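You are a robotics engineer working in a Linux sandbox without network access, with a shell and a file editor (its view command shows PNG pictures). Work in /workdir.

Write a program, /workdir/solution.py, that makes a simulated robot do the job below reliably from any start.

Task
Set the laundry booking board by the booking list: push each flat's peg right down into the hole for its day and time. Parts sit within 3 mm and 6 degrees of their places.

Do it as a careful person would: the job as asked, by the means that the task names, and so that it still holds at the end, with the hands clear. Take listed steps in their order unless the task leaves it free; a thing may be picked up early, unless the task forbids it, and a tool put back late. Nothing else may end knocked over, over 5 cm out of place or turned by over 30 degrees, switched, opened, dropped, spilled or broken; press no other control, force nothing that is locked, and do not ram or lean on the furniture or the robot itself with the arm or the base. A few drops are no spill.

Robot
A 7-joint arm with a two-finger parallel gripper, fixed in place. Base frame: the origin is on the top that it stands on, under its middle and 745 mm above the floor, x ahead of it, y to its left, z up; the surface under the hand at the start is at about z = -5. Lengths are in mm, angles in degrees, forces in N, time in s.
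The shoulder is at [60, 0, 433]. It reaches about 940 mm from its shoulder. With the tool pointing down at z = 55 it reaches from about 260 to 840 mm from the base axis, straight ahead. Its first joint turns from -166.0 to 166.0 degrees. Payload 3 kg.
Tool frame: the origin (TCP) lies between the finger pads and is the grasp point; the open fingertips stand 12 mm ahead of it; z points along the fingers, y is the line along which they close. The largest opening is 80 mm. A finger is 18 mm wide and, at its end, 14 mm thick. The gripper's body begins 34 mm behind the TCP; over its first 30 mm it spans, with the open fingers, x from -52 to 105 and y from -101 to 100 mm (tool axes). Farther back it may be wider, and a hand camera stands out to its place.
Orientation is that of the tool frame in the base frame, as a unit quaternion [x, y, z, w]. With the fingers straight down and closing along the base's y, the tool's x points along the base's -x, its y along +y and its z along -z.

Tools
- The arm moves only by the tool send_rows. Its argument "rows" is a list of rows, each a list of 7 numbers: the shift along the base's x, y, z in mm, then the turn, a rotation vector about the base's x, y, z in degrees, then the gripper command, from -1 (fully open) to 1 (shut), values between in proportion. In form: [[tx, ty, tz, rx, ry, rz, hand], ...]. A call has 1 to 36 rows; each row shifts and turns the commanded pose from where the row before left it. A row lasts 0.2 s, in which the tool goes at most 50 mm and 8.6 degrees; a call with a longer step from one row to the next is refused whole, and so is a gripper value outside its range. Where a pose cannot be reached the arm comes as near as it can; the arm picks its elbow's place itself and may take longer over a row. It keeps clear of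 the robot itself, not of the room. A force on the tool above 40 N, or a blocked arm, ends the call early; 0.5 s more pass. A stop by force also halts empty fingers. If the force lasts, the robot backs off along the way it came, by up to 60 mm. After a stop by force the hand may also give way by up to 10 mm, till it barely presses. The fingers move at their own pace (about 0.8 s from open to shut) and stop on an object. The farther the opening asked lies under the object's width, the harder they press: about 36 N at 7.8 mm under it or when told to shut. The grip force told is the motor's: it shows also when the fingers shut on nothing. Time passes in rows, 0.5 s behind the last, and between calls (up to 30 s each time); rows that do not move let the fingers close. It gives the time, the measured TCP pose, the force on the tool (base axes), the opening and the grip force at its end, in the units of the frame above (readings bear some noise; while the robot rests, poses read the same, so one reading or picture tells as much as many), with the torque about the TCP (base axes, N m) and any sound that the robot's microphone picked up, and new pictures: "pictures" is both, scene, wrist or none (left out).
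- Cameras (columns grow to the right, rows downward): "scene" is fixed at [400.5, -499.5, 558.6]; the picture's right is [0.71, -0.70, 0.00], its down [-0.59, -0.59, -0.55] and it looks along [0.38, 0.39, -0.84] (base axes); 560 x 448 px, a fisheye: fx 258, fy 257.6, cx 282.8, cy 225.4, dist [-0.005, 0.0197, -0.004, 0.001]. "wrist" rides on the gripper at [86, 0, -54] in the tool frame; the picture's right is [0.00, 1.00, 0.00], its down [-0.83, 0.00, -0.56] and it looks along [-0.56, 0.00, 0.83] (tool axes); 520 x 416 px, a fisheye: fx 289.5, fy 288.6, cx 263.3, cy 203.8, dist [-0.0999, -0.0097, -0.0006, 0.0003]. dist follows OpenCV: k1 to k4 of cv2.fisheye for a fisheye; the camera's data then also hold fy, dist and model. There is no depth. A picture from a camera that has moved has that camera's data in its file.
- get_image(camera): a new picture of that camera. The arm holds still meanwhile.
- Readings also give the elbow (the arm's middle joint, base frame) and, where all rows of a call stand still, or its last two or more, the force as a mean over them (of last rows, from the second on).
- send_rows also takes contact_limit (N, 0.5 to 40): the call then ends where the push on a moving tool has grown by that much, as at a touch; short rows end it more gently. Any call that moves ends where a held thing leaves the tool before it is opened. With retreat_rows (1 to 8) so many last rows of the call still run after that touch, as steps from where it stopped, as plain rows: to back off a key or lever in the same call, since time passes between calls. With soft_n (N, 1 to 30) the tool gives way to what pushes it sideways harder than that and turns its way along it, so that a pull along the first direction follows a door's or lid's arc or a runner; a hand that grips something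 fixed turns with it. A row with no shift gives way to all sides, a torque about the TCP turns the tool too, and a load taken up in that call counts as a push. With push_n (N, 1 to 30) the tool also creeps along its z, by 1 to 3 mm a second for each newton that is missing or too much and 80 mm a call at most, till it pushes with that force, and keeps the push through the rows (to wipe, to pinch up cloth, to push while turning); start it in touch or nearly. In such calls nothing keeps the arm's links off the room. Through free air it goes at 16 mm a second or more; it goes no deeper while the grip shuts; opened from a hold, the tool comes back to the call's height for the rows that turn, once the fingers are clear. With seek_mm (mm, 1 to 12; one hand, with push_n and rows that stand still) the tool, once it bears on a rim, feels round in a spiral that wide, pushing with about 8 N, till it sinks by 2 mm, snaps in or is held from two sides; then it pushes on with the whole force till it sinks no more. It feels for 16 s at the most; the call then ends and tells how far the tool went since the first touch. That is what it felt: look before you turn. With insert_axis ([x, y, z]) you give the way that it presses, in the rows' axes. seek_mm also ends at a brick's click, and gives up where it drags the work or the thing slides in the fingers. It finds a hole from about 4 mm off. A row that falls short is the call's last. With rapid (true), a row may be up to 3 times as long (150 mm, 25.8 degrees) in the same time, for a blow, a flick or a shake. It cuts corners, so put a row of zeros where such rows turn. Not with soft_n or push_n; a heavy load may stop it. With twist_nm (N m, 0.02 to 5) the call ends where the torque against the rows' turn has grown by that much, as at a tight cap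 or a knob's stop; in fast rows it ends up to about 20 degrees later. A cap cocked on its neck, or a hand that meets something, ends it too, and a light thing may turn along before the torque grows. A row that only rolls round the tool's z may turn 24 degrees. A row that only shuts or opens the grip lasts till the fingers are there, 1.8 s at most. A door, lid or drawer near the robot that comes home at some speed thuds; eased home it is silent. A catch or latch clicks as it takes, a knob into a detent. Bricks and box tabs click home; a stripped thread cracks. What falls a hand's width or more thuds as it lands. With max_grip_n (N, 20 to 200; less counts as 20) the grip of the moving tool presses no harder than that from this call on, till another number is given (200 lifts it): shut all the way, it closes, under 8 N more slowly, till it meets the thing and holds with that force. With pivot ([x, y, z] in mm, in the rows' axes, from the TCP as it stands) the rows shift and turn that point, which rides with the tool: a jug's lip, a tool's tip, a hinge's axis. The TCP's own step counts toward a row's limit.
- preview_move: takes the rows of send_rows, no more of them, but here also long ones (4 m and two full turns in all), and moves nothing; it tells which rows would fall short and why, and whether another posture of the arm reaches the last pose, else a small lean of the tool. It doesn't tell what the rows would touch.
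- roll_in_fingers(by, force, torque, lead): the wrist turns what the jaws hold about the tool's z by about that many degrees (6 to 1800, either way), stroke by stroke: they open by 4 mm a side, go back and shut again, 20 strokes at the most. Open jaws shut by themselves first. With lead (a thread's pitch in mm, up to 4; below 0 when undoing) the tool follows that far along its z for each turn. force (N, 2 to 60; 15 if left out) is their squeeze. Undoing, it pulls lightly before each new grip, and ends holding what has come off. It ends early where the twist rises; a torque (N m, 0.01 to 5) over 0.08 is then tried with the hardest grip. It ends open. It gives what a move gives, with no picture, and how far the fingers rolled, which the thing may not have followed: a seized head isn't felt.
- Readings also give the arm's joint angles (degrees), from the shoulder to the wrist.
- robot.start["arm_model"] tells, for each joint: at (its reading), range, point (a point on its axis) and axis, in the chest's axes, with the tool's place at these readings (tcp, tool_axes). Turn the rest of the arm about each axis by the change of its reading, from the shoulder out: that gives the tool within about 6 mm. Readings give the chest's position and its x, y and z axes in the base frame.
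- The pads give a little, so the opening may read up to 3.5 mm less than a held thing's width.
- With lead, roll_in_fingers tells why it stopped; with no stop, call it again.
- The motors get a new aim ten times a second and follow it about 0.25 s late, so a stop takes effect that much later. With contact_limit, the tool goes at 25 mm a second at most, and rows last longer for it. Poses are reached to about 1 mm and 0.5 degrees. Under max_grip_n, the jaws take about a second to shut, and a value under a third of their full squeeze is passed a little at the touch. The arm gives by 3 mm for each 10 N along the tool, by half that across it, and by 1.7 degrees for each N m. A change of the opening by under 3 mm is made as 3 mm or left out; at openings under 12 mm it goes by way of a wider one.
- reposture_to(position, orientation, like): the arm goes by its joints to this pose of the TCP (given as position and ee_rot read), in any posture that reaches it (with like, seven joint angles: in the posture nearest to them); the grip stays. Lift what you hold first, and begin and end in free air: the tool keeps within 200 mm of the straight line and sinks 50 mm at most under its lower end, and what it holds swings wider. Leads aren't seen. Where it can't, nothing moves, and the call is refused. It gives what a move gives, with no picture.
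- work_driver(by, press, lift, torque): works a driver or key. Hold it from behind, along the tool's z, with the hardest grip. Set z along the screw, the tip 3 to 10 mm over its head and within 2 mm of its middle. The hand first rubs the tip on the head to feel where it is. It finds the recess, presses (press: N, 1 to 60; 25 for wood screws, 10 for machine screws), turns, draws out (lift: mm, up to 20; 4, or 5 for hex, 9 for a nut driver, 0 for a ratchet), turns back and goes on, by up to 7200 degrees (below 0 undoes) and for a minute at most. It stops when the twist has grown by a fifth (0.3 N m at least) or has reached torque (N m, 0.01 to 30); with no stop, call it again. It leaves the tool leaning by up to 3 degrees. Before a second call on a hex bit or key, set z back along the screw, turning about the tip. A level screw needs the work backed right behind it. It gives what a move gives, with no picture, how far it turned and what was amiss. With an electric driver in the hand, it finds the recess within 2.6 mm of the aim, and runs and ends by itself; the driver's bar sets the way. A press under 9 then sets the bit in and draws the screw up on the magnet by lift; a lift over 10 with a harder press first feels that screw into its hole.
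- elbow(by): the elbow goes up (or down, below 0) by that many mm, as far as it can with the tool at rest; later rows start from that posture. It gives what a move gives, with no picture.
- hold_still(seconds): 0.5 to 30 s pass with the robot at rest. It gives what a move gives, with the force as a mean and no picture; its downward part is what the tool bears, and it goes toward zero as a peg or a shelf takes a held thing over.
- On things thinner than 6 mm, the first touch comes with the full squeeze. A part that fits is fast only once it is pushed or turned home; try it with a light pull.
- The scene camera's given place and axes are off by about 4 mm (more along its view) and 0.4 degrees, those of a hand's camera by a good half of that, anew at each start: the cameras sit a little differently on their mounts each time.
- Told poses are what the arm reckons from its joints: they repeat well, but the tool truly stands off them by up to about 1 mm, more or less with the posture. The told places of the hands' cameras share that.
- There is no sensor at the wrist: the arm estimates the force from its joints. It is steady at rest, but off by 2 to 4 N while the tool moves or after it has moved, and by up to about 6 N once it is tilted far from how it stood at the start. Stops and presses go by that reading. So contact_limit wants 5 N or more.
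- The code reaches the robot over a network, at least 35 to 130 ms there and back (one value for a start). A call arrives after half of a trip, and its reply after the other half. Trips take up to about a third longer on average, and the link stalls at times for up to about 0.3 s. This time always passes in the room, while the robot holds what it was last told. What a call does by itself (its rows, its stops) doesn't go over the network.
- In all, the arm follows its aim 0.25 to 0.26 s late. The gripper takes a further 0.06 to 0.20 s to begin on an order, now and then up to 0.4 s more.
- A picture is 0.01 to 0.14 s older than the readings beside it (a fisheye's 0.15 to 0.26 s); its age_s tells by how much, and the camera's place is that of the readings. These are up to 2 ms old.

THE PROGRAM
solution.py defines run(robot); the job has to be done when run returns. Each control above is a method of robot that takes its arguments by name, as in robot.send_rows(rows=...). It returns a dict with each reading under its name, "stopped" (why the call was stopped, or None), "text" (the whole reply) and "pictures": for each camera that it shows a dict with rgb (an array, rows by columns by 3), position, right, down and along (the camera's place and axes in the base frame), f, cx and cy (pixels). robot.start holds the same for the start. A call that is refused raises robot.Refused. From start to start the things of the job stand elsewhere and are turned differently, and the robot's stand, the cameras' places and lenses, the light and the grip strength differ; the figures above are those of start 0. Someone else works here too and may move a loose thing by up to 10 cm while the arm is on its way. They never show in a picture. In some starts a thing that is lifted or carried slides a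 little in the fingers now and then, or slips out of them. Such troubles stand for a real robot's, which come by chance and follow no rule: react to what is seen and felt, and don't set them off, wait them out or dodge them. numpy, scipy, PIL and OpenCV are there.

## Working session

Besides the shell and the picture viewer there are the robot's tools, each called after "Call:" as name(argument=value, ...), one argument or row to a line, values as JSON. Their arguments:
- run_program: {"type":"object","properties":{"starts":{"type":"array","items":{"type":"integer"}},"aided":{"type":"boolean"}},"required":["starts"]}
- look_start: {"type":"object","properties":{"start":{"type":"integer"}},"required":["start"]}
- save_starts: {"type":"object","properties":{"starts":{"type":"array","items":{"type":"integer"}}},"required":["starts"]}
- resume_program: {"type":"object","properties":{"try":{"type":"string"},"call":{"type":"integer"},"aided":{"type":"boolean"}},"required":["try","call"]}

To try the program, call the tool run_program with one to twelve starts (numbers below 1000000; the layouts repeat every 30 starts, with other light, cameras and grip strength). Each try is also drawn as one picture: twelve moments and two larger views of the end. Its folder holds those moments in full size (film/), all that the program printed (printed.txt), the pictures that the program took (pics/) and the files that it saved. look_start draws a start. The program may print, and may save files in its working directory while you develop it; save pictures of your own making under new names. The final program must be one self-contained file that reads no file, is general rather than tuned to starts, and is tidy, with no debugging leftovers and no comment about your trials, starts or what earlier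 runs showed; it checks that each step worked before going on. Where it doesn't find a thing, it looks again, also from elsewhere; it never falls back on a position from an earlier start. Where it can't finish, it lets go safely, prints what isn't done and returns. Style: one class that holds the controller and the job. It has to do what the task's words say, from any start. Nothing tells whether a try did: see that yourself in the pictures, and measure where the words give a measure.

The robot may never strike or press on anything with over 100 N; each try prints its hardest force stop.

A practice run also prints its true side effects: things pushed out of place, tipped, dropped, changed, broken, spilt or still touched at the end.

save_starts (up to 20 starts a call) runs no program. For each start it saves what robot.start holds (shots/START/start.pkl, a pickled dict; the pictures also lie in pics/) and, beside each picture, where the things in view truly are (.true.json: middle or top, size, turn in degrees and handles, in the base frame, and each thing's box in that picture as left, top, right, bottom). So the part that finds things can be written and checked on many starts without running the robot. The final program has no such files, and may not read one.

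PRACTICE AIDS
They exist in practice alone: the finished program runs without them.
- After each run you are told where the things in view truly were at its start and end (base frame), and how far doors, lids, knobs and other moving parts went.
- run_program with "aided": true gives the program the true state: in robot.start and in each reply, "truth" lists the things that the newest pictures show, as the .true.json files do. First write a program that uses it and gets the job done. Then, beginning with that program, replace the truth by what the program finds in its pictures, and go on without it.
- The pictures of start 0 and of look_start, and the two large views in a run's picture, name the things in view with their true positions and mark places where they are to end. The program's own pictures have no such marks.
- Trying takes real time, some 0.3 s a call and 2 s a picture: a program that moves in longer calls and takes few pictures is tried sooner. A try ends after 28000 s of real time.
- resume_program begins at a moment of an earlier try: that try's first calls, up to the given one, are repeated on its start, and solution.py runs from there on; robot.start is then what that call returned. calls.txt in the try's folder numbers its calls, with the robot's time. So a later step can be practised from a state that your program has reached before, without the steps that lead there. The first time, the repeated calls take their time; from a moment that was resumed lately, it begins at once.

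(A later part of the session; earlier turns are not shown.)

```bash
cd /workdir && cat src/50_see.py; cat dev_tail.py; cat build.sh
```

```text
    # ------------------------------------------------------------------------------------------ seeing

    def picture(self):
        picture = self.robot.get_image(camera="wrist")["pictures"]["wrist"]
        view = make_view(picture, self.pose, self.opening, self.mount)
        return view if self.grey is None else add_materials(view, self.grey)

    def look_over(self, spots, distance):
        """Pictures of points of the table, given in the board's frame."""
        views = (self.look_at(to_world(self.board, [x, y, 0]), distance) for x, y in spots)
        return [view for view in views if view is not None]

    def find_board(self, views=()):
        """Finds the board roughly, looking about until a picture from above bears it out."""
        guesses = sorted((spot_board(view, self.table_z) for view in views), key=lambda guess: -guess[0])
        targets = [pose[:3, 3] for _, pose in guesses] or [self.board[:3, 3]]
        targets += [480 * heading(angle) for angle in (0, 50, 100, -50, -100)]
        for target in targets:
            for _ in range(3):
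                view = self.look_at(target * [1, 1, 0] + (self.table_z + BOARD_SIZE[2]) * UP, 430)
                value, pose = (0, None) if view is None else spot_board(view, self.table_z)
                if value < 0.3:
                    break
                above, target = np.linalg.norm((pose[:3, 3] - target)[:2]) < 120, pose[:3, 3]
                board, _, count = fit_board([view], pose, self.mount, 12)
                if above and count + len(self.seated()) >= 18 and count >= 8:
                    self.board = board
                    return view
        raise RuntimeError("the board was not found")

    def find_list(self):
        """Finds the list, and returns the picture that shows it."""
        face_on = bearing(self.board[:3, 0]) - 90
        for x, distance, tilt in ((0, 390, -15), (0, 470, 0), (120, 400, -15), (-120, 400, -15)):
            view = self.look_at(to_world(self.board, [x, 225, 130]), distance, tilt, face_on, weight=1)
            pose = None if view is None else spot_list(view, self.board)
            if pose is not None:
                self.list = pose
                return view
        raise RuntimeError("the list was not found")

    def calibrate(self, views):
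        """Measures the board, the table's height and the camera's seat on the holes. Returns the close pictures."""
        yaw, close = bearing(self.board[:3, 0]), []
        for distance in (220, 260):
            for tilt, turn in ((0, -90), (45, 90), (0, 90), (45, -90)):
                close.append(self.look_at(to_world(self.board, [20, -15, BOARD_SIZE[2]]), distance, tilt, yaw + turn))
            close = [view for view in close if view is not None]
            for reach in (12, 6, 3):
                self.board, self.mount, count = fit_board(views + close, self.board, self.mount, reach, whole=True)
                for view in views + close:
                    view.pose = view.tool @ self.mount
            self.list[2, 3] = self.table_z = self.board[2, 3]
            if count > 70:
                return close
        raise RuntimeError("the board's holes could not be measured")

    def read_list(self, view, board_views):
        """Reads each flat's day and time, as the board's headings that its words look like."""
        total, yaw = np.zeros((len(FLATS), len(DAYS) + len(TIMES))), bearing(self.board[:3, 0])
        for x, distance, tilt in ((-90, 300, -15), (90, 300, 5), (-40, 350, 10), (0, 260, -15), (None, None, None)):
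            shapes, pose = headings(board_views, self.board), None if view is None else fit_list(view, self.list)
            if shapes is not None and pose is not None:
                self.list = pose
                total += list_matches(view, pose, shapes)
                days, times = total[:, :len(DAYS)], total[:, len(DAYS):]
                holes = days.argmax(1) * len(TIMES) + times.argmax(1)
                lead = min(np.diff(np.sort(part, 1)[:, -2:]).min() for part in (days, times))
                if lead > 0.1 and min(days.max(1).min(), times.max(1).min()) > 0.6 and len(set(holes)) == len(FLATS):
                    self.holes = dict(zip(FLATS, holes))
                    return
            if x is not None:
                again = self.look_at(to_world(self.board, [x - 40, 20, BOARD_SIZE[2]]), distance - 60)
                board_views = board_views + ([] if again is None else [again])
                view = self.look_at(to_world(list_face(self.list), [x, 135, 0]), distance, tilt, yaw - 90, weight=1)
        raise RuntimeError("the list could not be read")

    def map_table(self, views):
        """Maps the table near the job's things, as the distance to its edge."""
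        points, step = plane_points(self.board, MAP_X, MAP_Y).reshape(-1, 3), MAP_X[1] - MAP_X[0]
        maps = overhead(views, self.board, MAP_X, MAP_Y, self.solids, [TABLE, FLATS.index("white")])
        near = np.min([box_distance(points, pose, size) for pose, size in self.boxes + [(self.list, LIST_SIZE)]], 0)
        near = near.reshape(maps[0].shape)
        table = np.uint8(((maps.sum(0) > 0.5) & (near < 330)) | (near < 40))
        table = cv2.morphologyEx(table, cv2.MORPH_CLOSE, cv2.getStructuringElement(cv2.MORPH_ELLIPSE, (17, 17)))
        parts = cv2.connectedComponents(table)[1]
        table = np.uint8(parts == parts.flat[near.argmin()])
        beyond, within = (cv2.distanceTransform(part, cv2.DIST_L2, 5) for part in (1 - table, table))
        self.map, self.off_table = self.board, step * (beyond - within)

    def hole_at(self, place):
        """The number of the board's hole over which a place lies, or None."""
        offsets = np.linalg.norm((to_world(self.board, HOLES) - place)[:, :2], axis=1)
        return offsets.argmin() if offsets.min() < 8 else None

    def peg_in_hole(self, views, hole, number):
        """A peg that is right down in a hole of the board; that the hole does not show speaks for it."""
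        peg = make_peg(to_world(self.board, HOLES[hole] + HEAD_HALF * UP), UP)
        peg = fit_peg(views, peg, number, self.solids, IN_HOLE, (2, 1.5))
        shown = sum(hole in spot_holes(view, self.board, 3)[0] for view in views)
        peg.evidence += -40 if shown > 0.4 * len(views) else 20
        return peg

    def refit(self, views, peg, number, reaches):
        """A peg that rests as it is known to, brought onto the pictures."""
        hole = self.hole_at(peg.place)
        if hole is not None and peg.axis[2] > 0.99 and peg.place[2] < self.table_z + BOARD_SIZE[2] + 2 * HEAD_HALF:
            return self.peg_in_hole(views, hole, number)
        return fit_peg(views, peg, number, self.solids, freedom_of(peg), reaches)

    def resting_peg(self, views, spot, offset, number):
        """The best of the ways in which a peg may rest at a spot, a lying one's head that far off it."""
        solids, ground, hole = self.solids, max(self.ground(spot[None])[0], 0), self.hole_at(spot)
        foot = spot * [1, 1, 0] + (self.table_z + ground) * UP

        def best(pegs, freedom, reaches):
            pegs = [fit_peg(views, peg, number, solids, freedom, reaches) for peg in pegs]
            for peg in pegs:
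                sunk = -self.distances(peg_points(peg)[:24], FLATS).min()
                peg.evidence -= 5 * max(sunk - 2, 0)
            return max(pegs, key=lambda peg: peg.evidence)

        in_block = [(HEAD_HALF, UP)] if ground == BLOCK_SIZE[2] else []
        ways = [(HEAD_HALF + STEM_LENGTH, UP), (HEAD_HALF, -UP)] + in_block
        standing = best([make_peg(foot + height * UP, axis) for height, axis in ways], STANDING, (6, 4, 2, 2))
        lying = best([make_peg(foot + HEAD_RADIUS * UP + offset * heading(yaw), heading(yaw))
                      for yaw in range(0, 360, 30)], LYING, (5, 3))
        in_board = [] if hole is None else [self.peg_in_hole(views, hole, number)]
        found = max([standing, best([lying], LYING, (3, 2, 2))] + in_board, key=lambda peg: peg.evidence)
        if len(views) < 2 or found.evidence > 50:
            return found
        leaning = best([make_peg(foot + 25 * UP + (0.8 * offset - 5) * heading(yaw), UP + 1.2 * heading(yaw))
                        for yaw in range(0, 360, 45)], LOOSE, (6, 3))
        loose = best([leaning, found], LOOSE, (3, 2, 2, 2))
        tilted = 12 < angle_between(loose.axis, UP) % 90 < 78
        return loose if tilted and loose.evidence > found.evidence + 7 else found

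    def find_pegs(self, views):
        """Finds the pegs in the pictures, and tells them apart by their colours."""
        xs, ys = np.arange(MAP_X[0], MAP_X[-1], 2.5)[60:-60], np.arange(MAP_Y[0], MAP_Y[-1], 2.5)[80:-80]
        grounds = self.ground(plane_points(self.board, xs, ys).reshape(-1, 3)).reshape(len(ys), len(xs))
        pool = [self.refit(views_of(views, peg.place), peg, FLATS.index(flat), (3, 2, 2))
                for flat, peg in self.pegs.items()]
        solids, tries = self.solids, 0
        for _, spot, offset in peg_marks(views, self.board, xs, ys, solids, grounds):
            sure = [peg for peg in pool if peg.evidence > 38]
            if tries >= 30 or len(distinct(sure)) >= len(FLATS):
                break
            if not any(peg_distance(spot + np.outer([10, 20, 30], UP), peg).min() < 4 for peg in sure):
                pool.append(self.resting_peg(views_of(views, spot + 20 * UP), spot, offset, ANY_HEAD))
                tries += 1
        pool = distinct([peg for peg in pool if peg.evidence > 8])
        worth = np.zeros((len(pool), len(FLATS)))
        for row, peg in enumerate(pool):
            shares = head_shares(views_of(views, peg.place), peg, solids)
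            worth[row] = min(peg.evidence, 45) + 12 * np.log(shares + 0.01)
        self.pegs = {}
        for row, number in zip(*linear_sum_assignment(np.maximum(worth, 0), maximize=True)):
            if worth[row, number] > 10:
                peg, showing = pool[row], views_of(views, pool[row].place)
                fits = self.refit(showing, peg, number, (3, 2, 2)), self.resting_peg(showing, peg.place, 0, number)
                self.pegs[FLATS[number]] = max(fits, key=lambda fit: fit.evidence)

    def survey(self, thorough=False):
        """Looks over the table, from other places each time, and finds everything on it anew."""
        spots = np.array(SURVEY + (FAR_SURVEY if thorough else []), float)
        if self.surveys:
            spots += self.random.uniform(-45, 45, spots.shape)
        self.surveys += 1
        if to_local(self.board, self.pose[:3, 3])[0] > 0:
            spots = spots * [-1, 1]
        self.views = self.look_over(spots, 320 if thorough else 370) + self.look_over([(30, -20)], 370)
        board, _, count = fit_board(views_of(self.views, self.board[:3, 3]), self.board, self.mount, 5)
        if count < 14 or np.abs(to_local(board, to_world(self.board, HOLES)) - HOLES).max() > 2:
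            seated = self.seated()
            self.views += [self.find_board()] + self.look_over([(-40, -20), (100, -20)], 260)
            for reach in (6, 3):
                self.board = fit_board(self.views[-3:], self.board, self.mount, reach)[0]
            self.pegs.update({flat: make_peg(self.seat(flat), UP) for flat in seated})
        if sum(len(spot_discs(view, self.list, 4)[0]) for view in self.views) < 10:
            self.find_list()
        self.blocks = spot_blocks(self.views, self.board, self.solids[:1] + self.solids[-1:])
        self.unknown = 0.0
        self.map_table(self.views)
        self.find_pegs(self.views)

    def confirm(self, flat, view):
        """Finds a peg again in a close picture, at or near its known place; one that is not there is forgotten."""
        number, known = FLATS.index(flat), self.pegs.pop(flat)
        views = [view] + (views_of(self.views, known.place, 3) if freedom_of(known) == LOOSE else [])
        peg = self.refit(views, known, number, (5, 3, 2, 1.5))
        if peg.quality < 0.62:
            peg = max(peg, self.resting_peg(views, known.place, 0, number),
                      key=lambda peg: peg.evidence - 8 * (peg.axis @ known.axis < 0.9))
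        shares = head_shares([view], peg, self.solids)
        if peg.evidence < 10 or shares[number] < 0.2 * shares.max():
            self.in_doubt = True
            return False
        self.pegs[flat] = peg
        return True

    def check_load(self, flat, freedom):
        """Measures how the peg sits in the fingers. Returns the picture with it blanked out; None if it is gone."""
        if not self.holds_something():
            self.set_opening(0)
        if not self.holds_something():
            self.load, self.in_doubt = None, True
            return None
        view, load, number = self.picture(), self.load, FLATS.index(flat)
        own = changed(view, pose=self.mount, mask=np.ones_like(view.mask))
        best = fit_peg([own], load, number, [], freedom, (2.5, 1.5, 1, 1))
        end_on = abs(unit(load.place - self.mount[:3, 3]) @ load.axis) > 0.9
        if not end_on and (best.quality < 0.5 or abs(best.place[0] - load.place[0]) > 2.5):
            best.evidence += 4 if best.quality < 0.5 else -4
            for turn, dx, dz in itertools.product((0, -18, 18), (0, -5, 5), (0, -5, 5)):
                guess = make_peg(load.place + [dx, 0, dz], nudge([0, 0, 0, 0, turn, 0])[:3, :3] @ load.axis)
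                peg = fit_peg([own], guess, number, [], SLIPPED, (4, 3, 2, 1.2, 1, 1))
                best = peg if peg.quality > 0.55 and peg.evidence > best.evidence + 1 else best
        if best.quality > 0.4 and is_square(load):
            self.load = best
        hull = cv2.convexHull(np.int32(pixels(own, peg_points(self.load))))
        view.mask = cv2.erode(cv2.fillConvexPoly(view.mask, hull, 0), np.ones((5, 5), np.uint8))
        return view



# ---- development logging
import pickle, time, traceback
np.set_printoptions(precision=1, suppress=True, linewidth=200)
LOG = []; LINES = []; _print = print
def note(*a): LINES.append(' '.join(map(str, a)))
def _brief(v):
    if isinstance(v, SimpleNamespace):
        if hasattr(v, 'rgb'): return 'view'
        if hasattr(v, 'axis'): return f"peg{v.place}{np.round(v.axis * 100).astype(int)}" + (f" q{v.quality:.2f} e{v.evidence:.0f} l{v.length:.0f}" if hasattr(v, 'quality') else '')
        return '{' + ' '.join(f"{k}={x:.1f}" for k, x in vars(v).items() if isinstance(x, (int, float, np.floating, np.integer))) + (f" tilt={np.degrees(np.arcsin(v.pose[2, 0])):.0f}" if hasattr(v, 'pose') else '') + '}'
    if isinstance(v, list): return f"[{len(v)}: {_brief(v[0]) if v else ''}]"
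    return str(v)
DEPTH = [0]; STACK = []
def _wrap(name, after=None, quiet=False):
    f = getattr(BookingJob, name)
    def g(self, *a, **k):
        STACK.append(name + (':' + a[0] if a and isinstance(a[0], str) else ''))
        t = time.process_time()
        try: r = f(self, *a, **k)
        finally: tag = STACK.pop()
        if not quiet: note(' ' * len(STACK) + f"{self.state.get('time_s', 0):.0f}s p{len(LOG)} {tag} -> {_brief(r)}", after(self, r, *a) if after else '', f"cpu{time.process_time() - t:.0f}")
        return r
    setattr(BookingJob, name, g)
def _pegs(self, r, *a):
    return ''.join(f"\n      {f} {_brief(p)} board{to_local(self.board, p.place)}" for f, p in self.pegs.items()) + f"\n      missing {[f for f in FLATS if f not in self.pegs]} blocks {[to_local(self.board, b[:3, 3]) for b in self.blocks]}"
for n in ('find_board', 'find_list', 'read_list', 'pick', 'bring_home'): _wrap(n)
for n in ('set_down', 'insert'): _wrap(n, quiet=True)
_wrap('push_home', lambda s, r: f'depth {s.depth():.1f}')
_gb = BookingJob.go_to_best
def _go(self, options):
    r = _gb(self, options)
    if r is None or hasattr(r, 'grip'): note(' ' * len(STACK) + 'go', len(options), _brief(r), f'hang {hang_of(r.load):.0f}' if hasattr(r, 'load') else '')
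    return r
BookingJob.go_to_best = _go
_wrap('let_go', quiet=True)
_wrap('calibrate', lambda s, r, *a: f"z {s.table_z:.1f} mount {s.mount[:3, 3]}")
_wrap('survey', _pegs)
_wrap('confirm', lambda s, r, f, v: _brief(s.pegs.get(f)))
_check = BookingJob.check_load
def _check_load(self, flat, freedom):
    b = self.load; r = _check(self, flat, freedom); h = hang_of; l = self.load
    note(' ' * len(STACK) + f"p{len(LOG)} load {b.place} {h(b):.1f} -> " + ('LOST' if l is None else f"{l.place} {h(l):.1f} q{getattr(l, 'quality', 0):.2f}") + f" w{self.opening:.1f}")
    return r
BookingJob.check_load = _check_load
_picture = BookingJob.picture
def _pic(self):
    v = _picture(self)
    LOG.append(dict(tag='/'.join(STACK[-2:]), pic=LAST['pictures']['wrist'], truth=LAST.get('truth'), pose=self.pose, q=self.joints, width=self.opening, mount=self.mount, grey=self.grey, load=self.load,
                    board=self.board, list=self.list, blocks=list(self.blocks), pegs=dict(self.pegs)))
    return v
BookingJob.picture = _pic
LAST = {}
CALLS = []; EVENTS = []
class _Robot:
    def __init__(self, robot):
        self._r = robot; self.start = robot.start; self.Refused = robot.Refused; self.q = robot.start['joint angles']; self.where = {}
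    def __getattr__(self, name):
        def call(**k):
            try: o = getattr(self._r, name)(**k)
            except self.Refused as e:
                CALLS.append((name, k, self.q, None)); EVENTS.append('refused'); note('  REFUSED', len(CALLS), name, np.array(self.q), np.array(k.get('like', 0)), e); raise
            if name == 'get_image':
                LAST.clear(); LAST.update(o); return o
            CALLS.append((name, k, self.q, o['joint angles'], o['position'], o['ft_force'], o['width'], o['time_s'], '/'.join(STACK[-2:]), time.process_time()))
            if o.get('stopped') or o.get('sound'): note(' ' * len(STACK) + '  !', len(CALLS), name, {a: b for a, b in k.items() if a in ('push_n', 'seek_mm', 'contact_limit')}, str(o.get('stopped'))[:60], o.get('sound') or '', np.array(o['position']), np.array(o['ft_force']), o['width'])
            if 'leant' in o['text']: note('  LEANT', len(CALLS), name, [l for l in o['text'].split('\n') if 'leant' in l], np.array(self.q), np.array(o['joint angles']), sorted(o)); EVENTS.append('leant')
            if o.get('sound'): EVENTS.append(str(o['sound'])[:30])
            if o.get('stopped') and not {'contact_limit', 'seek_mm'} & set(k): EVENTS.append(name[:4] + ':' + o['stopped'][:30])
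            if 'like' in k and np.linalg.norm(np.diff(link_poses(np.array([k['like'], o['joint angles']]))[:, 3, :3, 3], axis=0)) > 45 and not o.get('stopped'): note('  OTHER POSTURE', len(CALLS), np.array(k['like']), np.array(o['joint angles']))
            if 'truth' in self.start and WATCH[0] <= len(LOG) <= WATCH[1]:
                for t in self._r.get_image(camera='scene')['truth']:
                    n, c = t['name'], np.array(t['centre'] + [t['yaw']])
                    if not n.endswith('peg') and np.abs(c - self.where.get(n, c)).max() > 0: note('  MOVED', n, self.where[n], c, len(CALLS), name, np.array(self.q), np.array(o['joint angles']))
                    self.where[n] = c
            self.q = o['joint angles']
            return o
        return call
WATCH = (-1, -1)
def run(robot):
    job = BookingJob(_Robot(robot))
    try: job.run()
    except Exception: print(traceback.format_exc())
    print('cpu', time.process_time(), 'pictures', len(LOG), 'failures', {f: n for f, n in job.failures.items() if n}, 'surveys', job.surveys, 'events', {e: EVENTS.count(e) for e in EVENTS})
    pickle.dump(LOG, open('log.pkl', 'wb')); pickle.dump(CALLS, open('calls.pkl', 'wb'))

    open('log.txt', 'w').write('\n'.join(LINES) + '\n')
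#!/bin/bash
cd /workdir; cat src/*.py > solution.py
if [ "$1" != final ]; then cat dev_tail.py >> solution.py; fi
python -c "import solution" && wc -l solution.py
```

```bash
cd /workdir && cat src/60_job.py
```

```text
    # ------------------------------------------------------------------------------------------ picking

    def seat(self, flat):
        """Where the middle of a flat's peg's head is when it is right down in its hole."""
        return to_world(self.board, HOLES[self.holes[flat]] + HEAD_HALF * UP)

    def seated(self):
        return [flat for flat, peg in self.pegs.items()
                if np.linalg.norm(peg.place - self.seat(flat)) < 4 and peg.axis[2] > 0.99]

    def approach_gap(self, grips, openings):
        """The least room that the open hand has on its way down to each of these grasps."""
        grips, openings = np.array(grips), np.array(openings)
        gaps = self.hand_gap(grips, openings, part=slice(-len(HAND_BODY)))
        for height in (0, 10, 24):
            free = gaps > 0
            if free.any():
                above = [shifted(grip, height * UP) for grip in grips[free]]
                gaps[free] = np.minimum(gaps[free], self.hand_gap(above, openings[free]))
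        return gaps

    def plan_pick(self, flat):
        """The grasps of a peg that the room about it and the arm allow, best first."""
        peg, found = self.pegs[flat], []
        grasps = square_grasps(peg) + (skew_grasps(peg) if abs(peg.axis[2]) < 0.2 else [])
        grasps.sort(key=lambda grasp: grasp.cost)
        for first in range(0, len(grasps), 60):
            group, options, spares = grasps[first:first + 60], [], np.array([14, 9, 6])
            if found and found[0].cost < group[0].cost + 30:
                break
            grips, widths = [grasp.grip for grasp in group], np.array([grasp.width for grasp in group])
            gaps = np.array([self.approach_gap(grips, widths + spare) for spare in spares])
            for grasp, gap, spare in zip(group, gaps.max(0), spares[gaps.argmax(0)]):
                if gap > 1.2:
                    cost = grasp.cost + 60 / gap + 160 / gap ** 3 + 6 * self.failures[flat] * self.random.random()
                    options.append(changed(grasp, cost=cost, gap=gap, opening=grasp.width + spare,
                                           pose=shifted(grasp.grip, HOVER * UP), descent=HOVER))
            found = sorted(found + self.ranked(options), key=lambda option: option.cost)
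        return found

    def pick(self, flat):
        """Takes a peg and lifts it. Returns whether it is in the fingers."""
        if self.pegs[flat].axis[2] < 0.97 or self.failures[flat]:
            view = self.look_at(self.pegs[flat].place, 210)
            if view is not None and not self.confirm(flat, view):
                return False
        planned, grasp = self.pegs[flat], self.go_to_best(self.plan_pick(flat))
        if grasp is None:
            return False
        self.set_opening(grasp.opening)
        view = self.picture()
        in_view = in_sight(view, peg_points(planned), self.solids).mean() > 0.45 or planned.axis[2] > 0.97
        if in_view and not self.confirm(flat, view):
            return False
        peg = self.pegs[flat]
        turn = flat_pose(0, 0, 0, 0 if abs(peg.axis[2]) > 0.97 else bearing(peg.axis) - bearing(planned.axis))
        grip = shifted(turn @ shifted(grasp.grip, -planned.place), peg.place)
        if angle_between(peg.axis, planned.axis) > 12 or np.linalg.norm(peg.place - planned.place) > 12 \
                or self.approach_gap([grip], [grasp.opening])[0] < min(grasp.gap - 1, 2):
            return False
        self.glide([(shifted(grip, (HOVER - 6) * UP), 50)])
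        if self.glide([(shifted(grip, 8 * UP), 25), (grip, 15)], contact_limit=TOUCH):
            self.set_opening(0)
            if self.holds_something() and (not is_square(grasp.load) or abs(self.opening - grasp.width) < 4.5):
                self.load, self.grasp = grasp.load, grasp
                del self.pegs[flat]
                self.rise()
                return self.check_load(flat, GRASPED) is not None
            self.set_opening(grasp.opening)
        self.rise(max(grip[2, 3] + HOVER - self.pose[2, 3], 1))
        self.in_doubt = True
        return False

    # ------------------------------------------------------------------------------------------ setting down

    def free_spots(self, count=10):
        """Spots of bare table within easy reach, the nearest and roomiest first, each with a cost."""
        points = plane_points(self.map, MAP_X[::5], MAP_Y[::5]).reshape(-1, 3) * [1, 1, 0] + self.table_z * UP
        room = np.minimum(self.distances(points + 140 * UP) - 45, -self.beyond_table(points) - 45)
        for pose, size in self.boxes + [(self.list, LIST_SIZE)]:
            room = np.minimum(room, box_distance(points, pose, size))
        for peg in self.pegs.values():
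            room = np.minimum(room, np.linalg.norm((points - peg.place)[:, :2], axis=1) - 25)
        room = np.minimum(room, stand_distance(points + 88 * UP))
        reach = np.linalg.norm((points - SHOULDER)[:, :2], axis=1)
        cost = (0.04 * np.linalg.norm((points - self.pose[:3, 3])[:, :2], axis=1) + 0.4 * np.maximum(100 - room, 0)
                + 0.12 * np.maximum(np.abs(reach - 470) - 70, 0) + 0.1 * np.maximum(170 + self.beyond_table(points), 0))
        spots = []
        for k in np.argsort(cost):
            if room[k] > 50 and all(np.linalg.norm(points[k] - spot) > 70 for spot, _ in spots):
                spots.append((points[k], cost[k]))
            if len(spots) == count:
                break
        return spots

    def plan_rest(self):
        """Where and how the held peg can be set on the table so that it is easy to take again, best first."""
        opening, spots = self.opening + 12, self.free_spots()
        for way in ways_down(self.load, opening):
            options = []
            for (spot, cost), yaw in itertools.product(spots, range(0, 360, 20)):
                grip = shifted(rest_pose(self.load, yaw, way.lean), spot)
                options.append(SimpleNamespace(grip=grip, yaw=yaw, spot=spot, lean=way.lean, cost=cost,
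                                               pose=shifted(grip, 40 * UP), descent=40.0))
            raised = [shifted(option.grip, 6 * UP) for option in options]
            options = [option for option, gap in zip(options, self.hand_gap(raised, opening)) if gap > 7.4]
            options = [option for option in self.ranked(options) if self.easy_to_take(carried(option.grip, self.load))]
            if options:
                return options
        return []

    def easy_to_take(self, peg):
        if abs(peg.axis[2]) > 0.7:
            return True
        for yaw, tilt in ((bearing(-peg.axis), 51), (bearing(peg.axis), -32)):
            grip = make_pose(peg.place + 9 * UP, tool_axes(yaw, tilt))
            if self.hand_gap([grip], 44)[0] > 4 and self.best_posture(shifted(grip, HOVER * UP), HOVER) is not None:
                return True
        return False

    def set_down(self, flat):
        """Sets the held peg on bare table, as near to upright as the grasp allows, and finds it there."""
        for _ in range(3):
            rest = self.go_to_best(self.plan_rest())
            if self.check_load(flat, CARRIED) is None:
                return
            if rest is not None and any(way.lean == rest.lean for way in ways_down(self.load, self.opening + 12)):
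                break
        else:
            self.leave_safely()
            return
        grip = shifted(rest_pose(self.load, rest.yaw, rest.lean), rest.spot)
        self.glide([(shifted(grip, 30 * UP), 50)])
        self.glide([(shifted(grip, 4 * UP), 25), (shifted(grip, -0.6 * UP), 6)], contact_limit=TOUCH)
        self.let_go(flat, 12)

    def let_go(self, flat, by):
        """Opens the fingers, takes the hand off the peg, and looks whether the peg has stayed."""
        peg = carried(self.pose, self.load)
        self.set_opening(max(self.opening, self.grasp.width) + by)
        self.load = None
        self.rise()
        ground, upright = self.table_z + max(self.ground(peg.place[None])[0], 0), abs(peg.axis[2]) > 0.7
        if upright:
            height = HEAD_HALF if peg.axis[2] < 0 or self.hole_at(peg.place) is not None else HEAD_HALF + STEM_LENGTH
            self.pegs[flat] = make_peg([*peg.place[:2], ground + height], peg.axis * UP)
        else:
            self.pegs[flat] = make_peg([*peg.place[:2], ground + HEAD_RADIUS], peg.axis * [1, 1, 0])
        self.confirm(flat, self.picture())

    def leave_safely(self):
        """Puts a peg that is still held back where it was taken, and takes the hand up."""
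        if self.load is not None and self.holds_something():
            self.go_to_best([self.grasp])
            drop = self.pose[2, 3] - self.grasp.grip[2, 3]
            self.glide([(shifted(self.pose, -drop * UP), 20)], contact_limit=TOUCH)
            self.set_opening(self.opening + 9)
        self.load, self.in_doubt = None, True
        self.rise(max(self.table_z + 130 - self.pose[2, 3], 1))

    # ------------------------------------------------------------------------------------------ pushing in

    def plan_insertion(self, flat):
        hole, options = self.seat(flat) - HEAD_HALF * UP, []
        for yaw in range(0, 360, 10):
            grip = shifted(rest_pose(self.load, yaw, 0), hole - STEM_LENGTH * UP)
            camera = to_local(self.board, to_world(grip, [55, 0, 0]))
            in_view = (np.linalg.norm((HOLES - camera)[:, :2], axis=1) < 80).sum()
            gap = self.hand_gap([shifted(grip, 5 * UP), grip], self.opening + 9)
            if gap[1] > 0.5 and gap[0] > 2.5:
                options.append(SimpleNamespace(yaw=yaw, cost=40 / gap[0] + 12 / (1 + in_view),
                                               pose=shifted(grip, (HOVER + 2) * UP), descent=HOVER + 2))
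        return self.ranked(options)

    def depth(self):
        """How far the held peg's stem reaches under the board's top."""
        return self.board[2, 3] + BOARD_SIZE[2] + HEAD_HALF + STEM_LENGTH - carried(self.pose, self.load).place[2]

    def push_home(self):
        """Presses a peg on that has not come right down, feeling for the hole if it bears on the rim.

        Returns whether it went in.
        """
        for _ in range(4):
            before = self.depth()
            if before > STEM_LENGTH - 1.5:
                break
            feel = {"seek_mm": 5} if before < 4 else {}
            self.state = self.robot.send_rows(rows=[[0, 0, 0, 0, 0, 0, self.fingers]] * 8, push_n=PUSH,
                                              insert_axis=[0, 0, -1], **feel)
            if not self.holds_something() or self.depth() < before + 1:
                break
        return self.depth() > STEM_LENGTH / 2

    def insert(self, flat):
        """Pushes the held peg right down into its hole and lets go. Where that fails, the peg may still be held."""
        for _ in range(3):
            above = self.go_to_best(self.plan_insertion(flat)) if fits_hole(self.load) else None
            view = self.check_load(flat, CARRIED)
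            if view is None or above is None or not fits_hole(self.load):
                return
            board, _, count = fit_board([view], self.board, self.mount, 5)
            hole = to_world(board, HOLES[self.holes[flat]])
            if count < 2 or (in_sight(view, circle(hole, UP, 14, 12), []).all()
                             and self.holes[flat] not in spot_holes(view, board, 3)[0]):
                self.in_doubt = True
                return
            entry = shifted(rest_pose(self.load, above.yaw, 0), hole)
            self.glide([(shifted(entry, 24 * UP), 50)])
            legs = ((-2, 25), (5, 8), (STEM_LENGTH - 3, 20), (STEM_LENGTH + 4, 8))
            self.glide([(shifted(entry, -depth * UP), speed) for depth, speed in legs], contact_limit=TOUCH)
            if not self.holds_something() or (self.depth() > -4 and self.push_home()):
                self.let_go(flat, 9)
                return
            self.rise(self.depth() + 35)
        self.in_doubt = True

    # ------------------------------------------------------------------------------------------ the job

    def hole_is_free(self, flat):
        others = [peg for other, peg in self.pegs.items() if other != flat]
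        return all(np.linalg.norm((peg.place - self.seat(flat))[:2]) > 36 for peg in others)

    def next_flat(self):
        """The flat whose peg is to be moved next: one that can be taken and will not be in the way of another."""
        waiting = [flat for flat in self.pegs if flat not in self.seated() and self.failures[flat] < MOST_FAILURES]
        fallen = [flat for flat in waiting if self.pegs[flat].axis[2] < 0.97]

        def lateness(flat):
            others = [self.pegs[other] for other in fallen if other != flat]
            hinders = any(np.linalg.norm(peg.place - self.seat(flat)) < 130 for peg in others)
            return (self.failures[flat] + 2 * (not self.hole_is_free(flat)) + 0.5 * hinders + 0.25 * (flat in fallen)
                    + 1e-4 * np.linalg.norm(self.pegs[flat].place - self.pose[:3, 3]))

        return next((flat for flat in sorted(waiting, key=lateness) if self.plan_pick(flat)), None)

    def bring_home(self, flat):
        """Turns a peg upright step by step and pushes it into its hole. Returns whether it is there."""
        for _ in range(5):
            if not self.pick(flat):
                return False
            ready = fits_hole(self.load)
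            if ready and self.hole_is_free(flat):
                self.insert(flat)
            if self.load is not None:
                self.set_down(flat)
            if ready or self.in_doubt:
                break
        return flat in self.seated()

    def get_ready(self):
        """Finds the board and the list, measures the board, and reads the list."""
        pictures = self.state["pictures"]
        views = [make_view(pictures["scene"]), make_view(pictures["wrist"], self.pose, self.opening, self.mount)]
        self.rise(max(370 - self.pose[2, 3], 1))
        overview = self.find_board(views)
        list_view = self.find_list()
        self.unknown = 70.0
        self.read_list(list_view, self.calibrate([overview, list_view]))
        self.grey = table_colour(overview, self.board)

    def set_board(self):
        """Moves pegs until a look over the table shows them all in their holes, or three looks show nothing to do."""
        looks = 0
        for _ in range(160):
            flat = None if self.in_doubt else self.next_flat()
            if flat is not None:
                looks = 0
                if not self.bring_home(flat):
                    self.failures[flat] += 1
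            elif looks == 3 or (looks and len(self.seated()) == len(FLATS)):
                return
            else:
                self.survey(thorough=looks > 0)
                looks += 1
                self.in_doubt = looks < 3 and len(self.pegs) < len(FLATS)

    def run(self):
        try:
            self.get_ready()
            self.set_board()
        except Exception as trouble:  # whatever it is, the hand has to let go and get clear
            print("Stopped:", trouble)
        self.leave_safely()
        left = ", ".join(flat for flat in FLATS if flat not in self.seated())
        print(f"Not done: these pegs are not in their holes: {left}" if left else "The board is set by the list.")


def run(robot):
    BookingJob(robot).run()
```

```bash
cd /workdir && for d in runs/028_*; do echo $d $(stat -c '%y' $d/solution.py | cut -c12-19) $(stat -c '%y' $d/film.png | cut -c12-19) $(ls $d/pics | wc -l) $(wc -l < $d/calls.txt); done; ls -la --time-style=full-iso runs/028_start581/pics | tail -8; ls -la --time-style=full-iso runs/028_start581; free -m; dmesg 2>/dev/null | tail -5
```

```text
runs/028_start241 13:34:58 00:00:00 218 495
runs/028_start274 13:33:09 00:00:00 170 384
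runs/028_start305 13:35:30 00:00:00 260 567
runs/028_start340 13:35:28 00:00:00 168 375
runs/028_start373 13:33:25 00:00:00 268 572
runs/028_start407 13:33:21 00:00:00 248 540
runs/028_start440 13:34:47 00:00:00 856 1779
runs/028_start473 13:33:25 00:00:00 212 518
runs/028_start505 13:31:40 00:00:00 162 374
runs/028_start538 13:31:38 00:00:00 194 429
runs/028_start546 13:31:38 00:00:00 212 437
runs/028_start581 13:31:39 00:00:00 108 235
-rw-r--r-- 1 agent agent    276 1970-01-01 00:00:00.000000000 +0000 246_wrist.json
-rw-r--r-- 1 agent agent 308145 1970-01-01 00:00:00.000000000 +0000 246_wrist.png
-rw-r--r-- 1 agent agent    275 1970-01-01 00:00:00.000000000 +0000 249_wrist.json
-rw-r--r-- 1 agent agent 323581 1970-01-01 00:00:00.000000000 +0000 249_wrist.png
-rw-r--r-- 1 agent agent    272 1970-01-01 00:00:00.000000000 +0000 253_wrist.json
-rw-r--r-- 1 agent agent 338881 1970-01-01 00:00:00.000000000 +0000 253_wrist.png
-rw-r--r-- 1 agent agent    277 1970-01-01 00:00:00.000000000 +0000 265_wrist.json
-rw-r--r-- 1 agent agent 338542 1970-01-01 00:00:00.000000000 +0000 265_wrist.png
total 1544
drwxr-xr-x  4 agent agent    4096 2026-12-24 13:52:39.453601543 +0000 .
drwxr-xr-x 88 agent agent    4096 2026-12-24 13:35:30.286442912 +0000 ..
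-rw-r--r--  1 agent agent    5422 1970-01-01 00:00:00.000000000 +0000 calls.txt
drwxr-xr-x  2 agent agent    4096 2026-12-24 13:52:38.021601607 +0000 film
-rw-r--r--  1 agent agent 1459038 1970-01-01 00:00:00.000000000 +0000 film.png
drwxr-xr-x  2 agent agent    4096 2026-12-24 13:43:21.963034172 +0000 pics
-rw-r--r--  1 agent agent       0 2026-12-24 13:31:39.797658112 +0000 printed.txt
-rw-r--r--  1 agent agent   92354 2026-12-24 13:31:39.441853030 +0000 solution.py
               total        used        free      shared  buff/cache   available
Mem:            3984         322        3713          13         146        3662
Swap:              0           0           0
```

View /workdir/runs/028_start581/film.png

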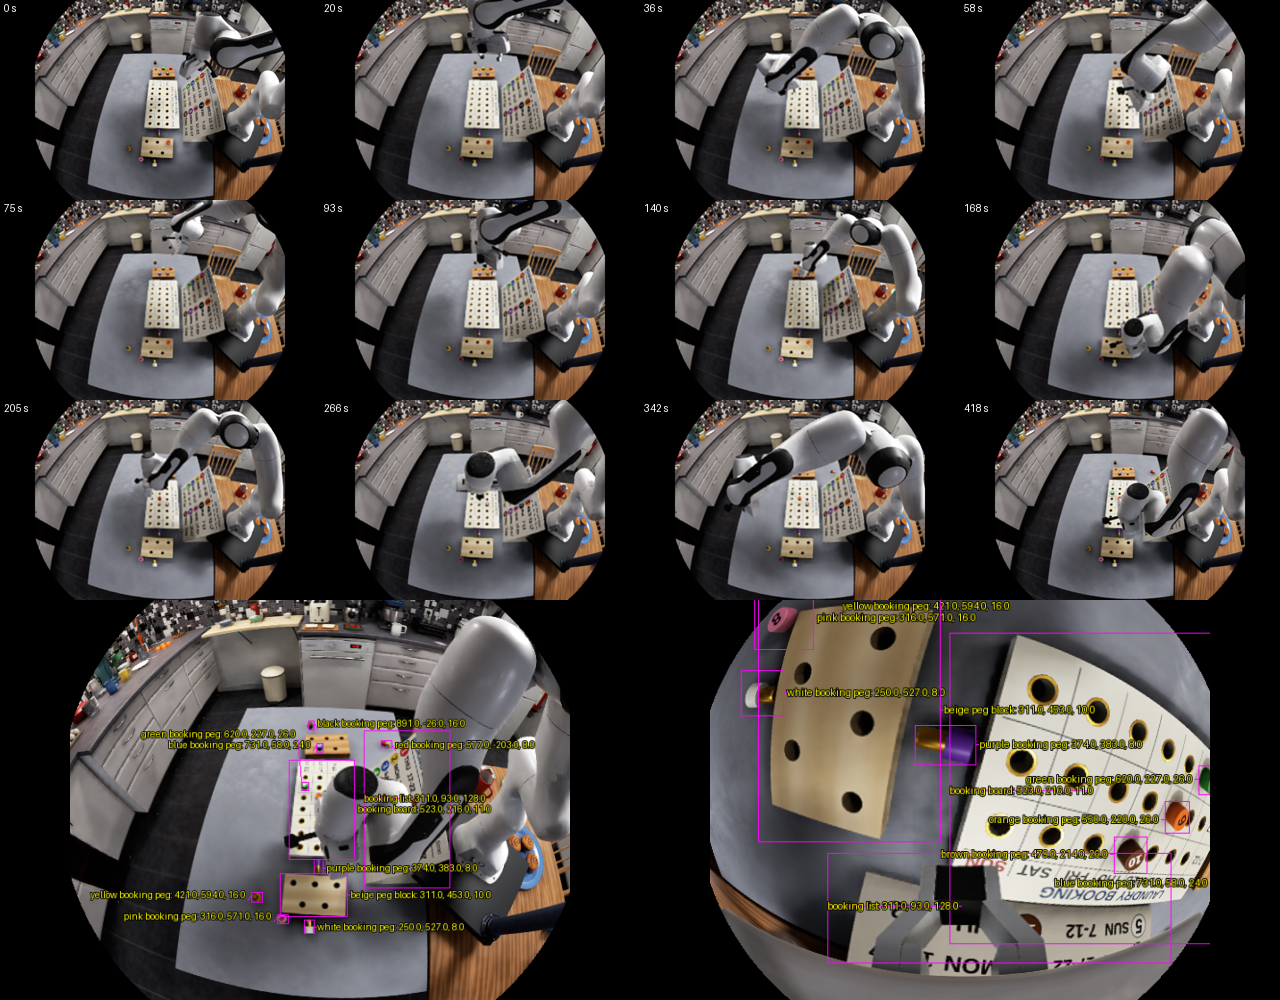

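View /workdir/runs/028_start440/film.png

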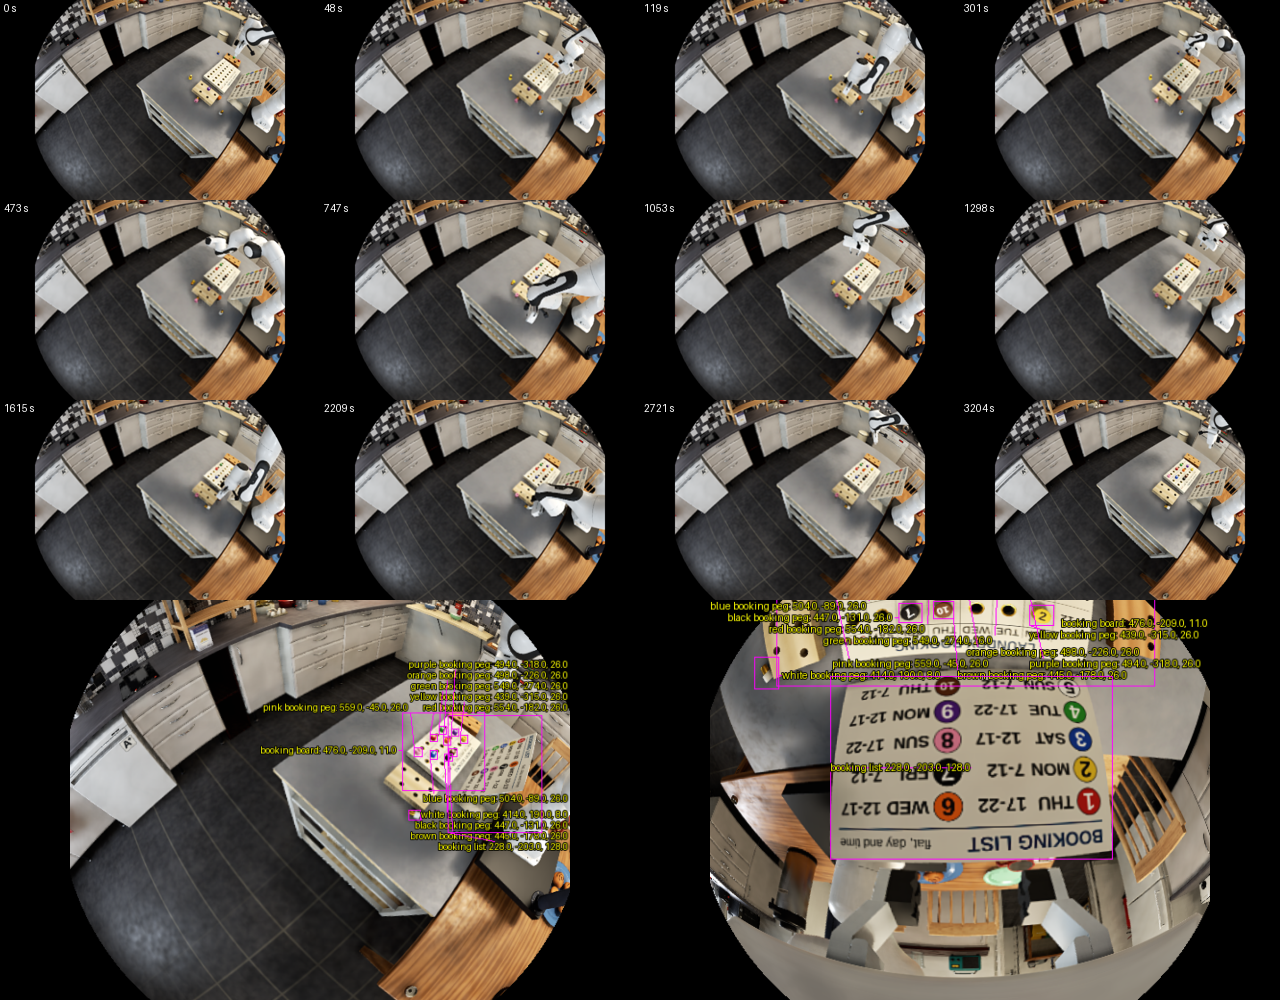

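```bash
cd /workdir && sed -i "s/print('cpu', time.process_time(),/import resource; print('maxrss', resource.getrusage(0).ru_maxrss \/\/ 1024, 'cpu', time.process_time(),/" dev_tail.py && ./build.sh && cat /sys/fs/cgroup/memory/memory.oom_control /sys/fs/cgroup/memory/memory.max_usage_in_bytes 2>&1; cat show.py u1.py u11.py fails.py; ls runs/028_start440/pics | tail -60 | tr '\n' ' '
```

```text
1824 solution.py
oom_kill_disable 0
under_oom 0
oom_kill 0
4025339904
import sys,pickle,cv2,numpy as np
def sheet(ims,cols,name,scale=1):
    ims=[cv2.resize(i,None,fx=scale,fy=scale,interpolation=cv2.INTER_CUBIC) if scale!=1 else i for i in ims]
    h=max(i.shape[0] for i in ims);w=max(i.shape[1] for i in ims)
    rows=(len(ims)+cols-1)//cols
    S=np.zeros((rows*h,cols*w,3),np.uint8)
    for k,i in enumerate(ims):
        S[k//cols*h:k//cols*h+i.shape[0],k%cols*w:k%cols*w+i.shape[1]]=i if i.ndim==3 else i[...,None]
    cv2.imwrite(name,S[:,:,::-1])
if __name__=='__main__':
    L=pickle.load(open(sys.argv[1],'rb'))
    idx=eval(sys.argv[2]) if len(sys.argv)>2 else range(len(L))
    cols=int(sys.argv[3]) if len(sys.argv)>3 else 3
    ims=[]
    for i in idx:
        im=L[i]['pic']['rgb'].copy(); cv2.putText(im,f"{i} {L[i].get('tag','')}",(5,20),0,0.6,(255,255,0),2); ims.append(im)
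    sheet(ims,cols,'v/s.png',float(sys.argv[4]) if len(sys.argv)>4 else 1)
import sys,pickle,cv2,numpy as np
from solution import *
from show import sheet
def views(path):
    L=pickle.load(open(path,'rb')); 
    for e in L:
        v=make_view(e['pic'],e['pose'],e['width'],e['mount']); 
        if e['grey'] is not None: add_materials(v,e['grey'])
        e={**e,'view':v}
        yield e
def own_of(v): return SimpleNamespace(**{**vars(v),'pose':np.linalg.inv(v.tool)@v.pose})
def crop(v,pegs,half=30,size=300,cols=((0,255,0),(255,0,255),(0,255,255))):
    c=pegs[0].place-8*pegs[0].axis; u=pixels(v,c); r=half*290/np.linalg.norm(v.pose[:3,3]-c); k=size/(2*r)
    M=np.array([[k,0,size/2-k*u[0]],[0,k,size/2-k*u[1]]]); im=cv2.warpAffine(np.uint8(v.rgb),M,(size,size),flags=cv2.INTER_CUBIC)
    for p,col in zip(pegs,cols):
        for q in pixels(v,peg_outline(p,v.pose[:3,3],0)[0])@M[:,:2].T+M[:,2]:
            cv2.circle(im,tuple(map(int,np.round(q))),1,col,-1)
    return im
if __name__=='__main__':
    ims=[]
    for i,e in enumerate(views(sys.argv[1])):
        if e['load'] is not None and 'pick' in e['tag']:
            im=crop(own_of(e['view']),[e['load']]); cv2.putText(im,str(i),(2,14),0,.5,(255,255,255)); ims.append(im)
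    sheet(ims[:20],5,'v/s.png')
from u1 import *
def job_at(path,i):
    e=pickle.load(open(path,'rb'))[i]
    st={'position':e['pose'][:3,3],'ee_rot':Rotation.from_matrix(e['pose'][:3,:3]).as_quat(),'joint angles':e['q'],'width':e['width'],'pictures':{'wrist':e['pic']}}
    j=BookingJob(SimpleNamespace(start=st,Refused=Exception))
    for k in ('mount','grey','load','board','list','blocks','pegs'): setattr(j,k,e[k])
    j.table_z=j.board[2,3]; j.unknown=0.; j.holes=dict(zip(FLATS,[11,0,16,5,18,7,12,20,1,9])); return j,e
import sys,re
for p in sys.argv[1:]:
    L=[l.rstrip() for l in open(p+'/log.txt') if not re.match(r'^      [a-z]+ peg',l) and not l.startswith('      missing []') and 'OTHER' not in l]
    print('==',p)
    last=0
    for i,l in enumerate(L):
        if re.search(r'bring_home:\w+ -> False|LEANT|REFUSED|OTHER',l) or l.startswith('      missing'):
            k=i
            if 'bring_home' in l:
                gos=[m for m in range(last,i) if L[m].lstrip().startswith('go') and 'width' in L[m]]
                k=max(gos[-1] if gos else i-2,i-9,last)
            for x in L[k:i+1]: print(re.sub(r' cpu\d+| descent=\S+|; the commanded pose is now the| +(?= )','',x)[:170])
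            print('-'); last=i+1
883_wrist.json 883_wrist.png 886_wrist.json 886_wrist.png 889_wrist.json 889_wrist.png 892_wrist.json 892_wrist.png 895_wrist.json 895_wrist.png 899_wrist.json 899_wrist.png 909_wrist.json 909_wrist.png 919_wrist.json 919_wrist.png 922_wrist.json 922_wrist.png 924_wrist.json 924_wrist.png 927_wrist.json 927_wrist.png 930_wrist.json 930_wrist.png 932_wrist.json 932_wrist.png 935_wrist.json 935_wrist.png 938_wrist.json 938_wrist.png 941_wrist.json 941_wrist.png 946_wrist.json 946_wrist.png 951_wrist.json 951_wrist.png 954_wrist.json 954_wrist.png 959_wrist.json 959_wrist.png 963_wrist.json 963_wrist.png 967_wrist.json 967_wrist.png 972_wrist.json 972_wrist.png 975_wrist.json 975_wrist.png 980_wrist.json 980_wrist.png 983_wrist.json 983_wrist.png 987_wrist.json 987_wrist.png 994_wrist.json 994_wrist.png 997_wrist.json 997_wrist.png 999_wrist.json 999_wrist.png 
```

Call:
run_program(
  starts=[440,581],
)

```text
start 440: the program ran to its end; ended at 2851 s after 1846 calls; force stops 0; side effects: none; picture: runs/029_start440/film.png
truly, at the start (base frame, mm): booking board middle [476.0, -209.0, 11.0], turned 87.0 degrees; red booking peg middle [433.0, -542.0, 24.0], turned 94.0 degrees; yellow booking peg middle [665.0, 70.0, 16.0], turned -20.0 degrees; blue booking peg middle [668.0, -469.0, 16.0], turned 165.0 degrees; green booking peg middle [498.0, -538.0, 24.0], turned 94.0 degrees; white booking peg middle [306.0, 147.0, 16.0], turned 109.0 degrees; orange booking peg middle [383.0, 63.0, 16.0], turned 173.0 degrees; black booking peg middle [563.0, -533.0, 24.0], turned 94.0 degrees; pink booking peg middle [504.0, 195.0, 8.0], turned -172.0 degrees; purple booking peg middle [490.0, 68.0, 24.0],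 turned 90.0 degrees; brown booking peg middle [461.0, -476.0, 24.0], turned 94.0 degrees; booking list middle [228.0, -203.0, 128.0], turned 90.0 degrees; beige peg block middle [490.0, 100.0, 10.0], turned 90.0 degrees; brown peg block middle [496.0, -506.0, 10.0], turned 94.0 degrees
truly, at the end (base frame, mm): booking board middle [476.0, -209.0, 11.0], turned 87.0 degrees; red booking peg middle [553.0, -182.0, 26.0], turned 128.0 degrees; yellow booking peg middle [439.0, -316.0, 26.0], turned 28.0 degrees; blue booking peg middle [504.0, -89.0, 26.0], turned -142.0 degrees; green booking peg middle [549.0, -274.0, 26.0], turned 131.0 degrees; white booking peg middle [452.0, -40.0, 26.0], turned -51.0 degrees; orange booking peg middle [498.0, -226.0, 26.0], turned 125.0 degrees; black booking peg middle [448.0, -131.0, 26.0], turned 109.0 degrees; pink booking peg middle [559.0, -44.0, 26.0], turned -111.0 degrees; purple booking peg middle [493.0, -318.0, 26.0], turned 35.0 degrees; brown booking peg middle [446.0, -177.0, 26.0], turned 101.0 degrees; booking list middle [228.0, -203.0, 128.0], turned 90.0 degrees
Not done: these pegs are not in their holes: white
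maxrss 1011 cpu 834.961180549 pictures 433 failures {'yellow': 1, 'blue': 1, 'white': 4, 'orange': 5, 'pink': 1, 'purple': 2} surveys 27 events {'repo:the held thing left the tool; ': 1}

start 581: the program ran to its end; ended at 740 s after 507 calls; force stops 0; side effects: none; picture: runs/029_start581/film.png
truly, at the start (base frame, mm): booking board middle [523.0, 216.0, 11.0], turned 136.0 degrees; red booking peg middle [718.0, -58.0, 24.0], turned 140.0 degrees; yellow booking peg middle [421.0, 594.0, 16.0], turned -177.0 degrees; blue booking peg middle [731.0, 58.0, 24.0], turned 140.0 degrees; green booking peg middle [759.0, -9.0, 24.0], turned 140.0 degrees; white booking peg middle [250.0, 527.0, 8.0], turned -133.0 degrees; orange booking peg middle [288.0, 384.0, 24.0], turned 135.0 degrees; black booking peg middle [891.0, -26.0, 16.0], turned -48.0 degrees; pink booking peg middle [316.0, 571.0, 16.0], turned -177.0 degrees; purple booking peg middle [374.0, 383.0, 8.0], turned -133.0 degrees; brown booking peg middle [689.0, 7.0, 24.0], turned 140.0 degrees; booking list middle [311.0, 93.0, 128.0], turned 135.0 degrees
truly, at the end (base frame, mm): booking board middle [523.0, 216.0, 11.0], turned 136.0 degrees; red booking peg middle [554.0, 292.0, 26.0], turned 178.0 degrees; yellow booking peg middle [580.0, 118.0, 26.0], turned 131.0 degrees; blue booking peg middle [450.0, 316.0, 26.0], turned 180.0 degrees; green booking peg middle [621.0, 228.0, 26.0], turned 178.0 degrees; white booking peg middle [380.0, 309.0, 26.0], turned 6.0 degrees; orange booking peg middle [550.0, 221.0, 26.0], turned 102.0 degrees; black booking peg middle [446.0, 246.0, 26.0], turned -138.0 degrees; pink booking peg middle [455.0, 387.0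, 26.0], turned 128.0 degrees; purple booking peg middle [616.0, 156.0, 26.0], turned 139.0 degrees; brown booking peg middle [479.0, 213.0, 26.0], turned 168.0 degrees; booking list middle [311.0, 93.0, 128.0], turned 135.0 degrees; brown peg block middle [734.0, 12.0, 10.0], turned 140.0 degrees; beige peg block middle [311.0, 453.0, 10.0], turned 135.0 degrees
The board is set by the list.
maxrss 519 cpu 148.030764744 pictures 108 failures {'black': 1} surveys 3 events {'send:stopped in row 4: the held thi': 1}
```

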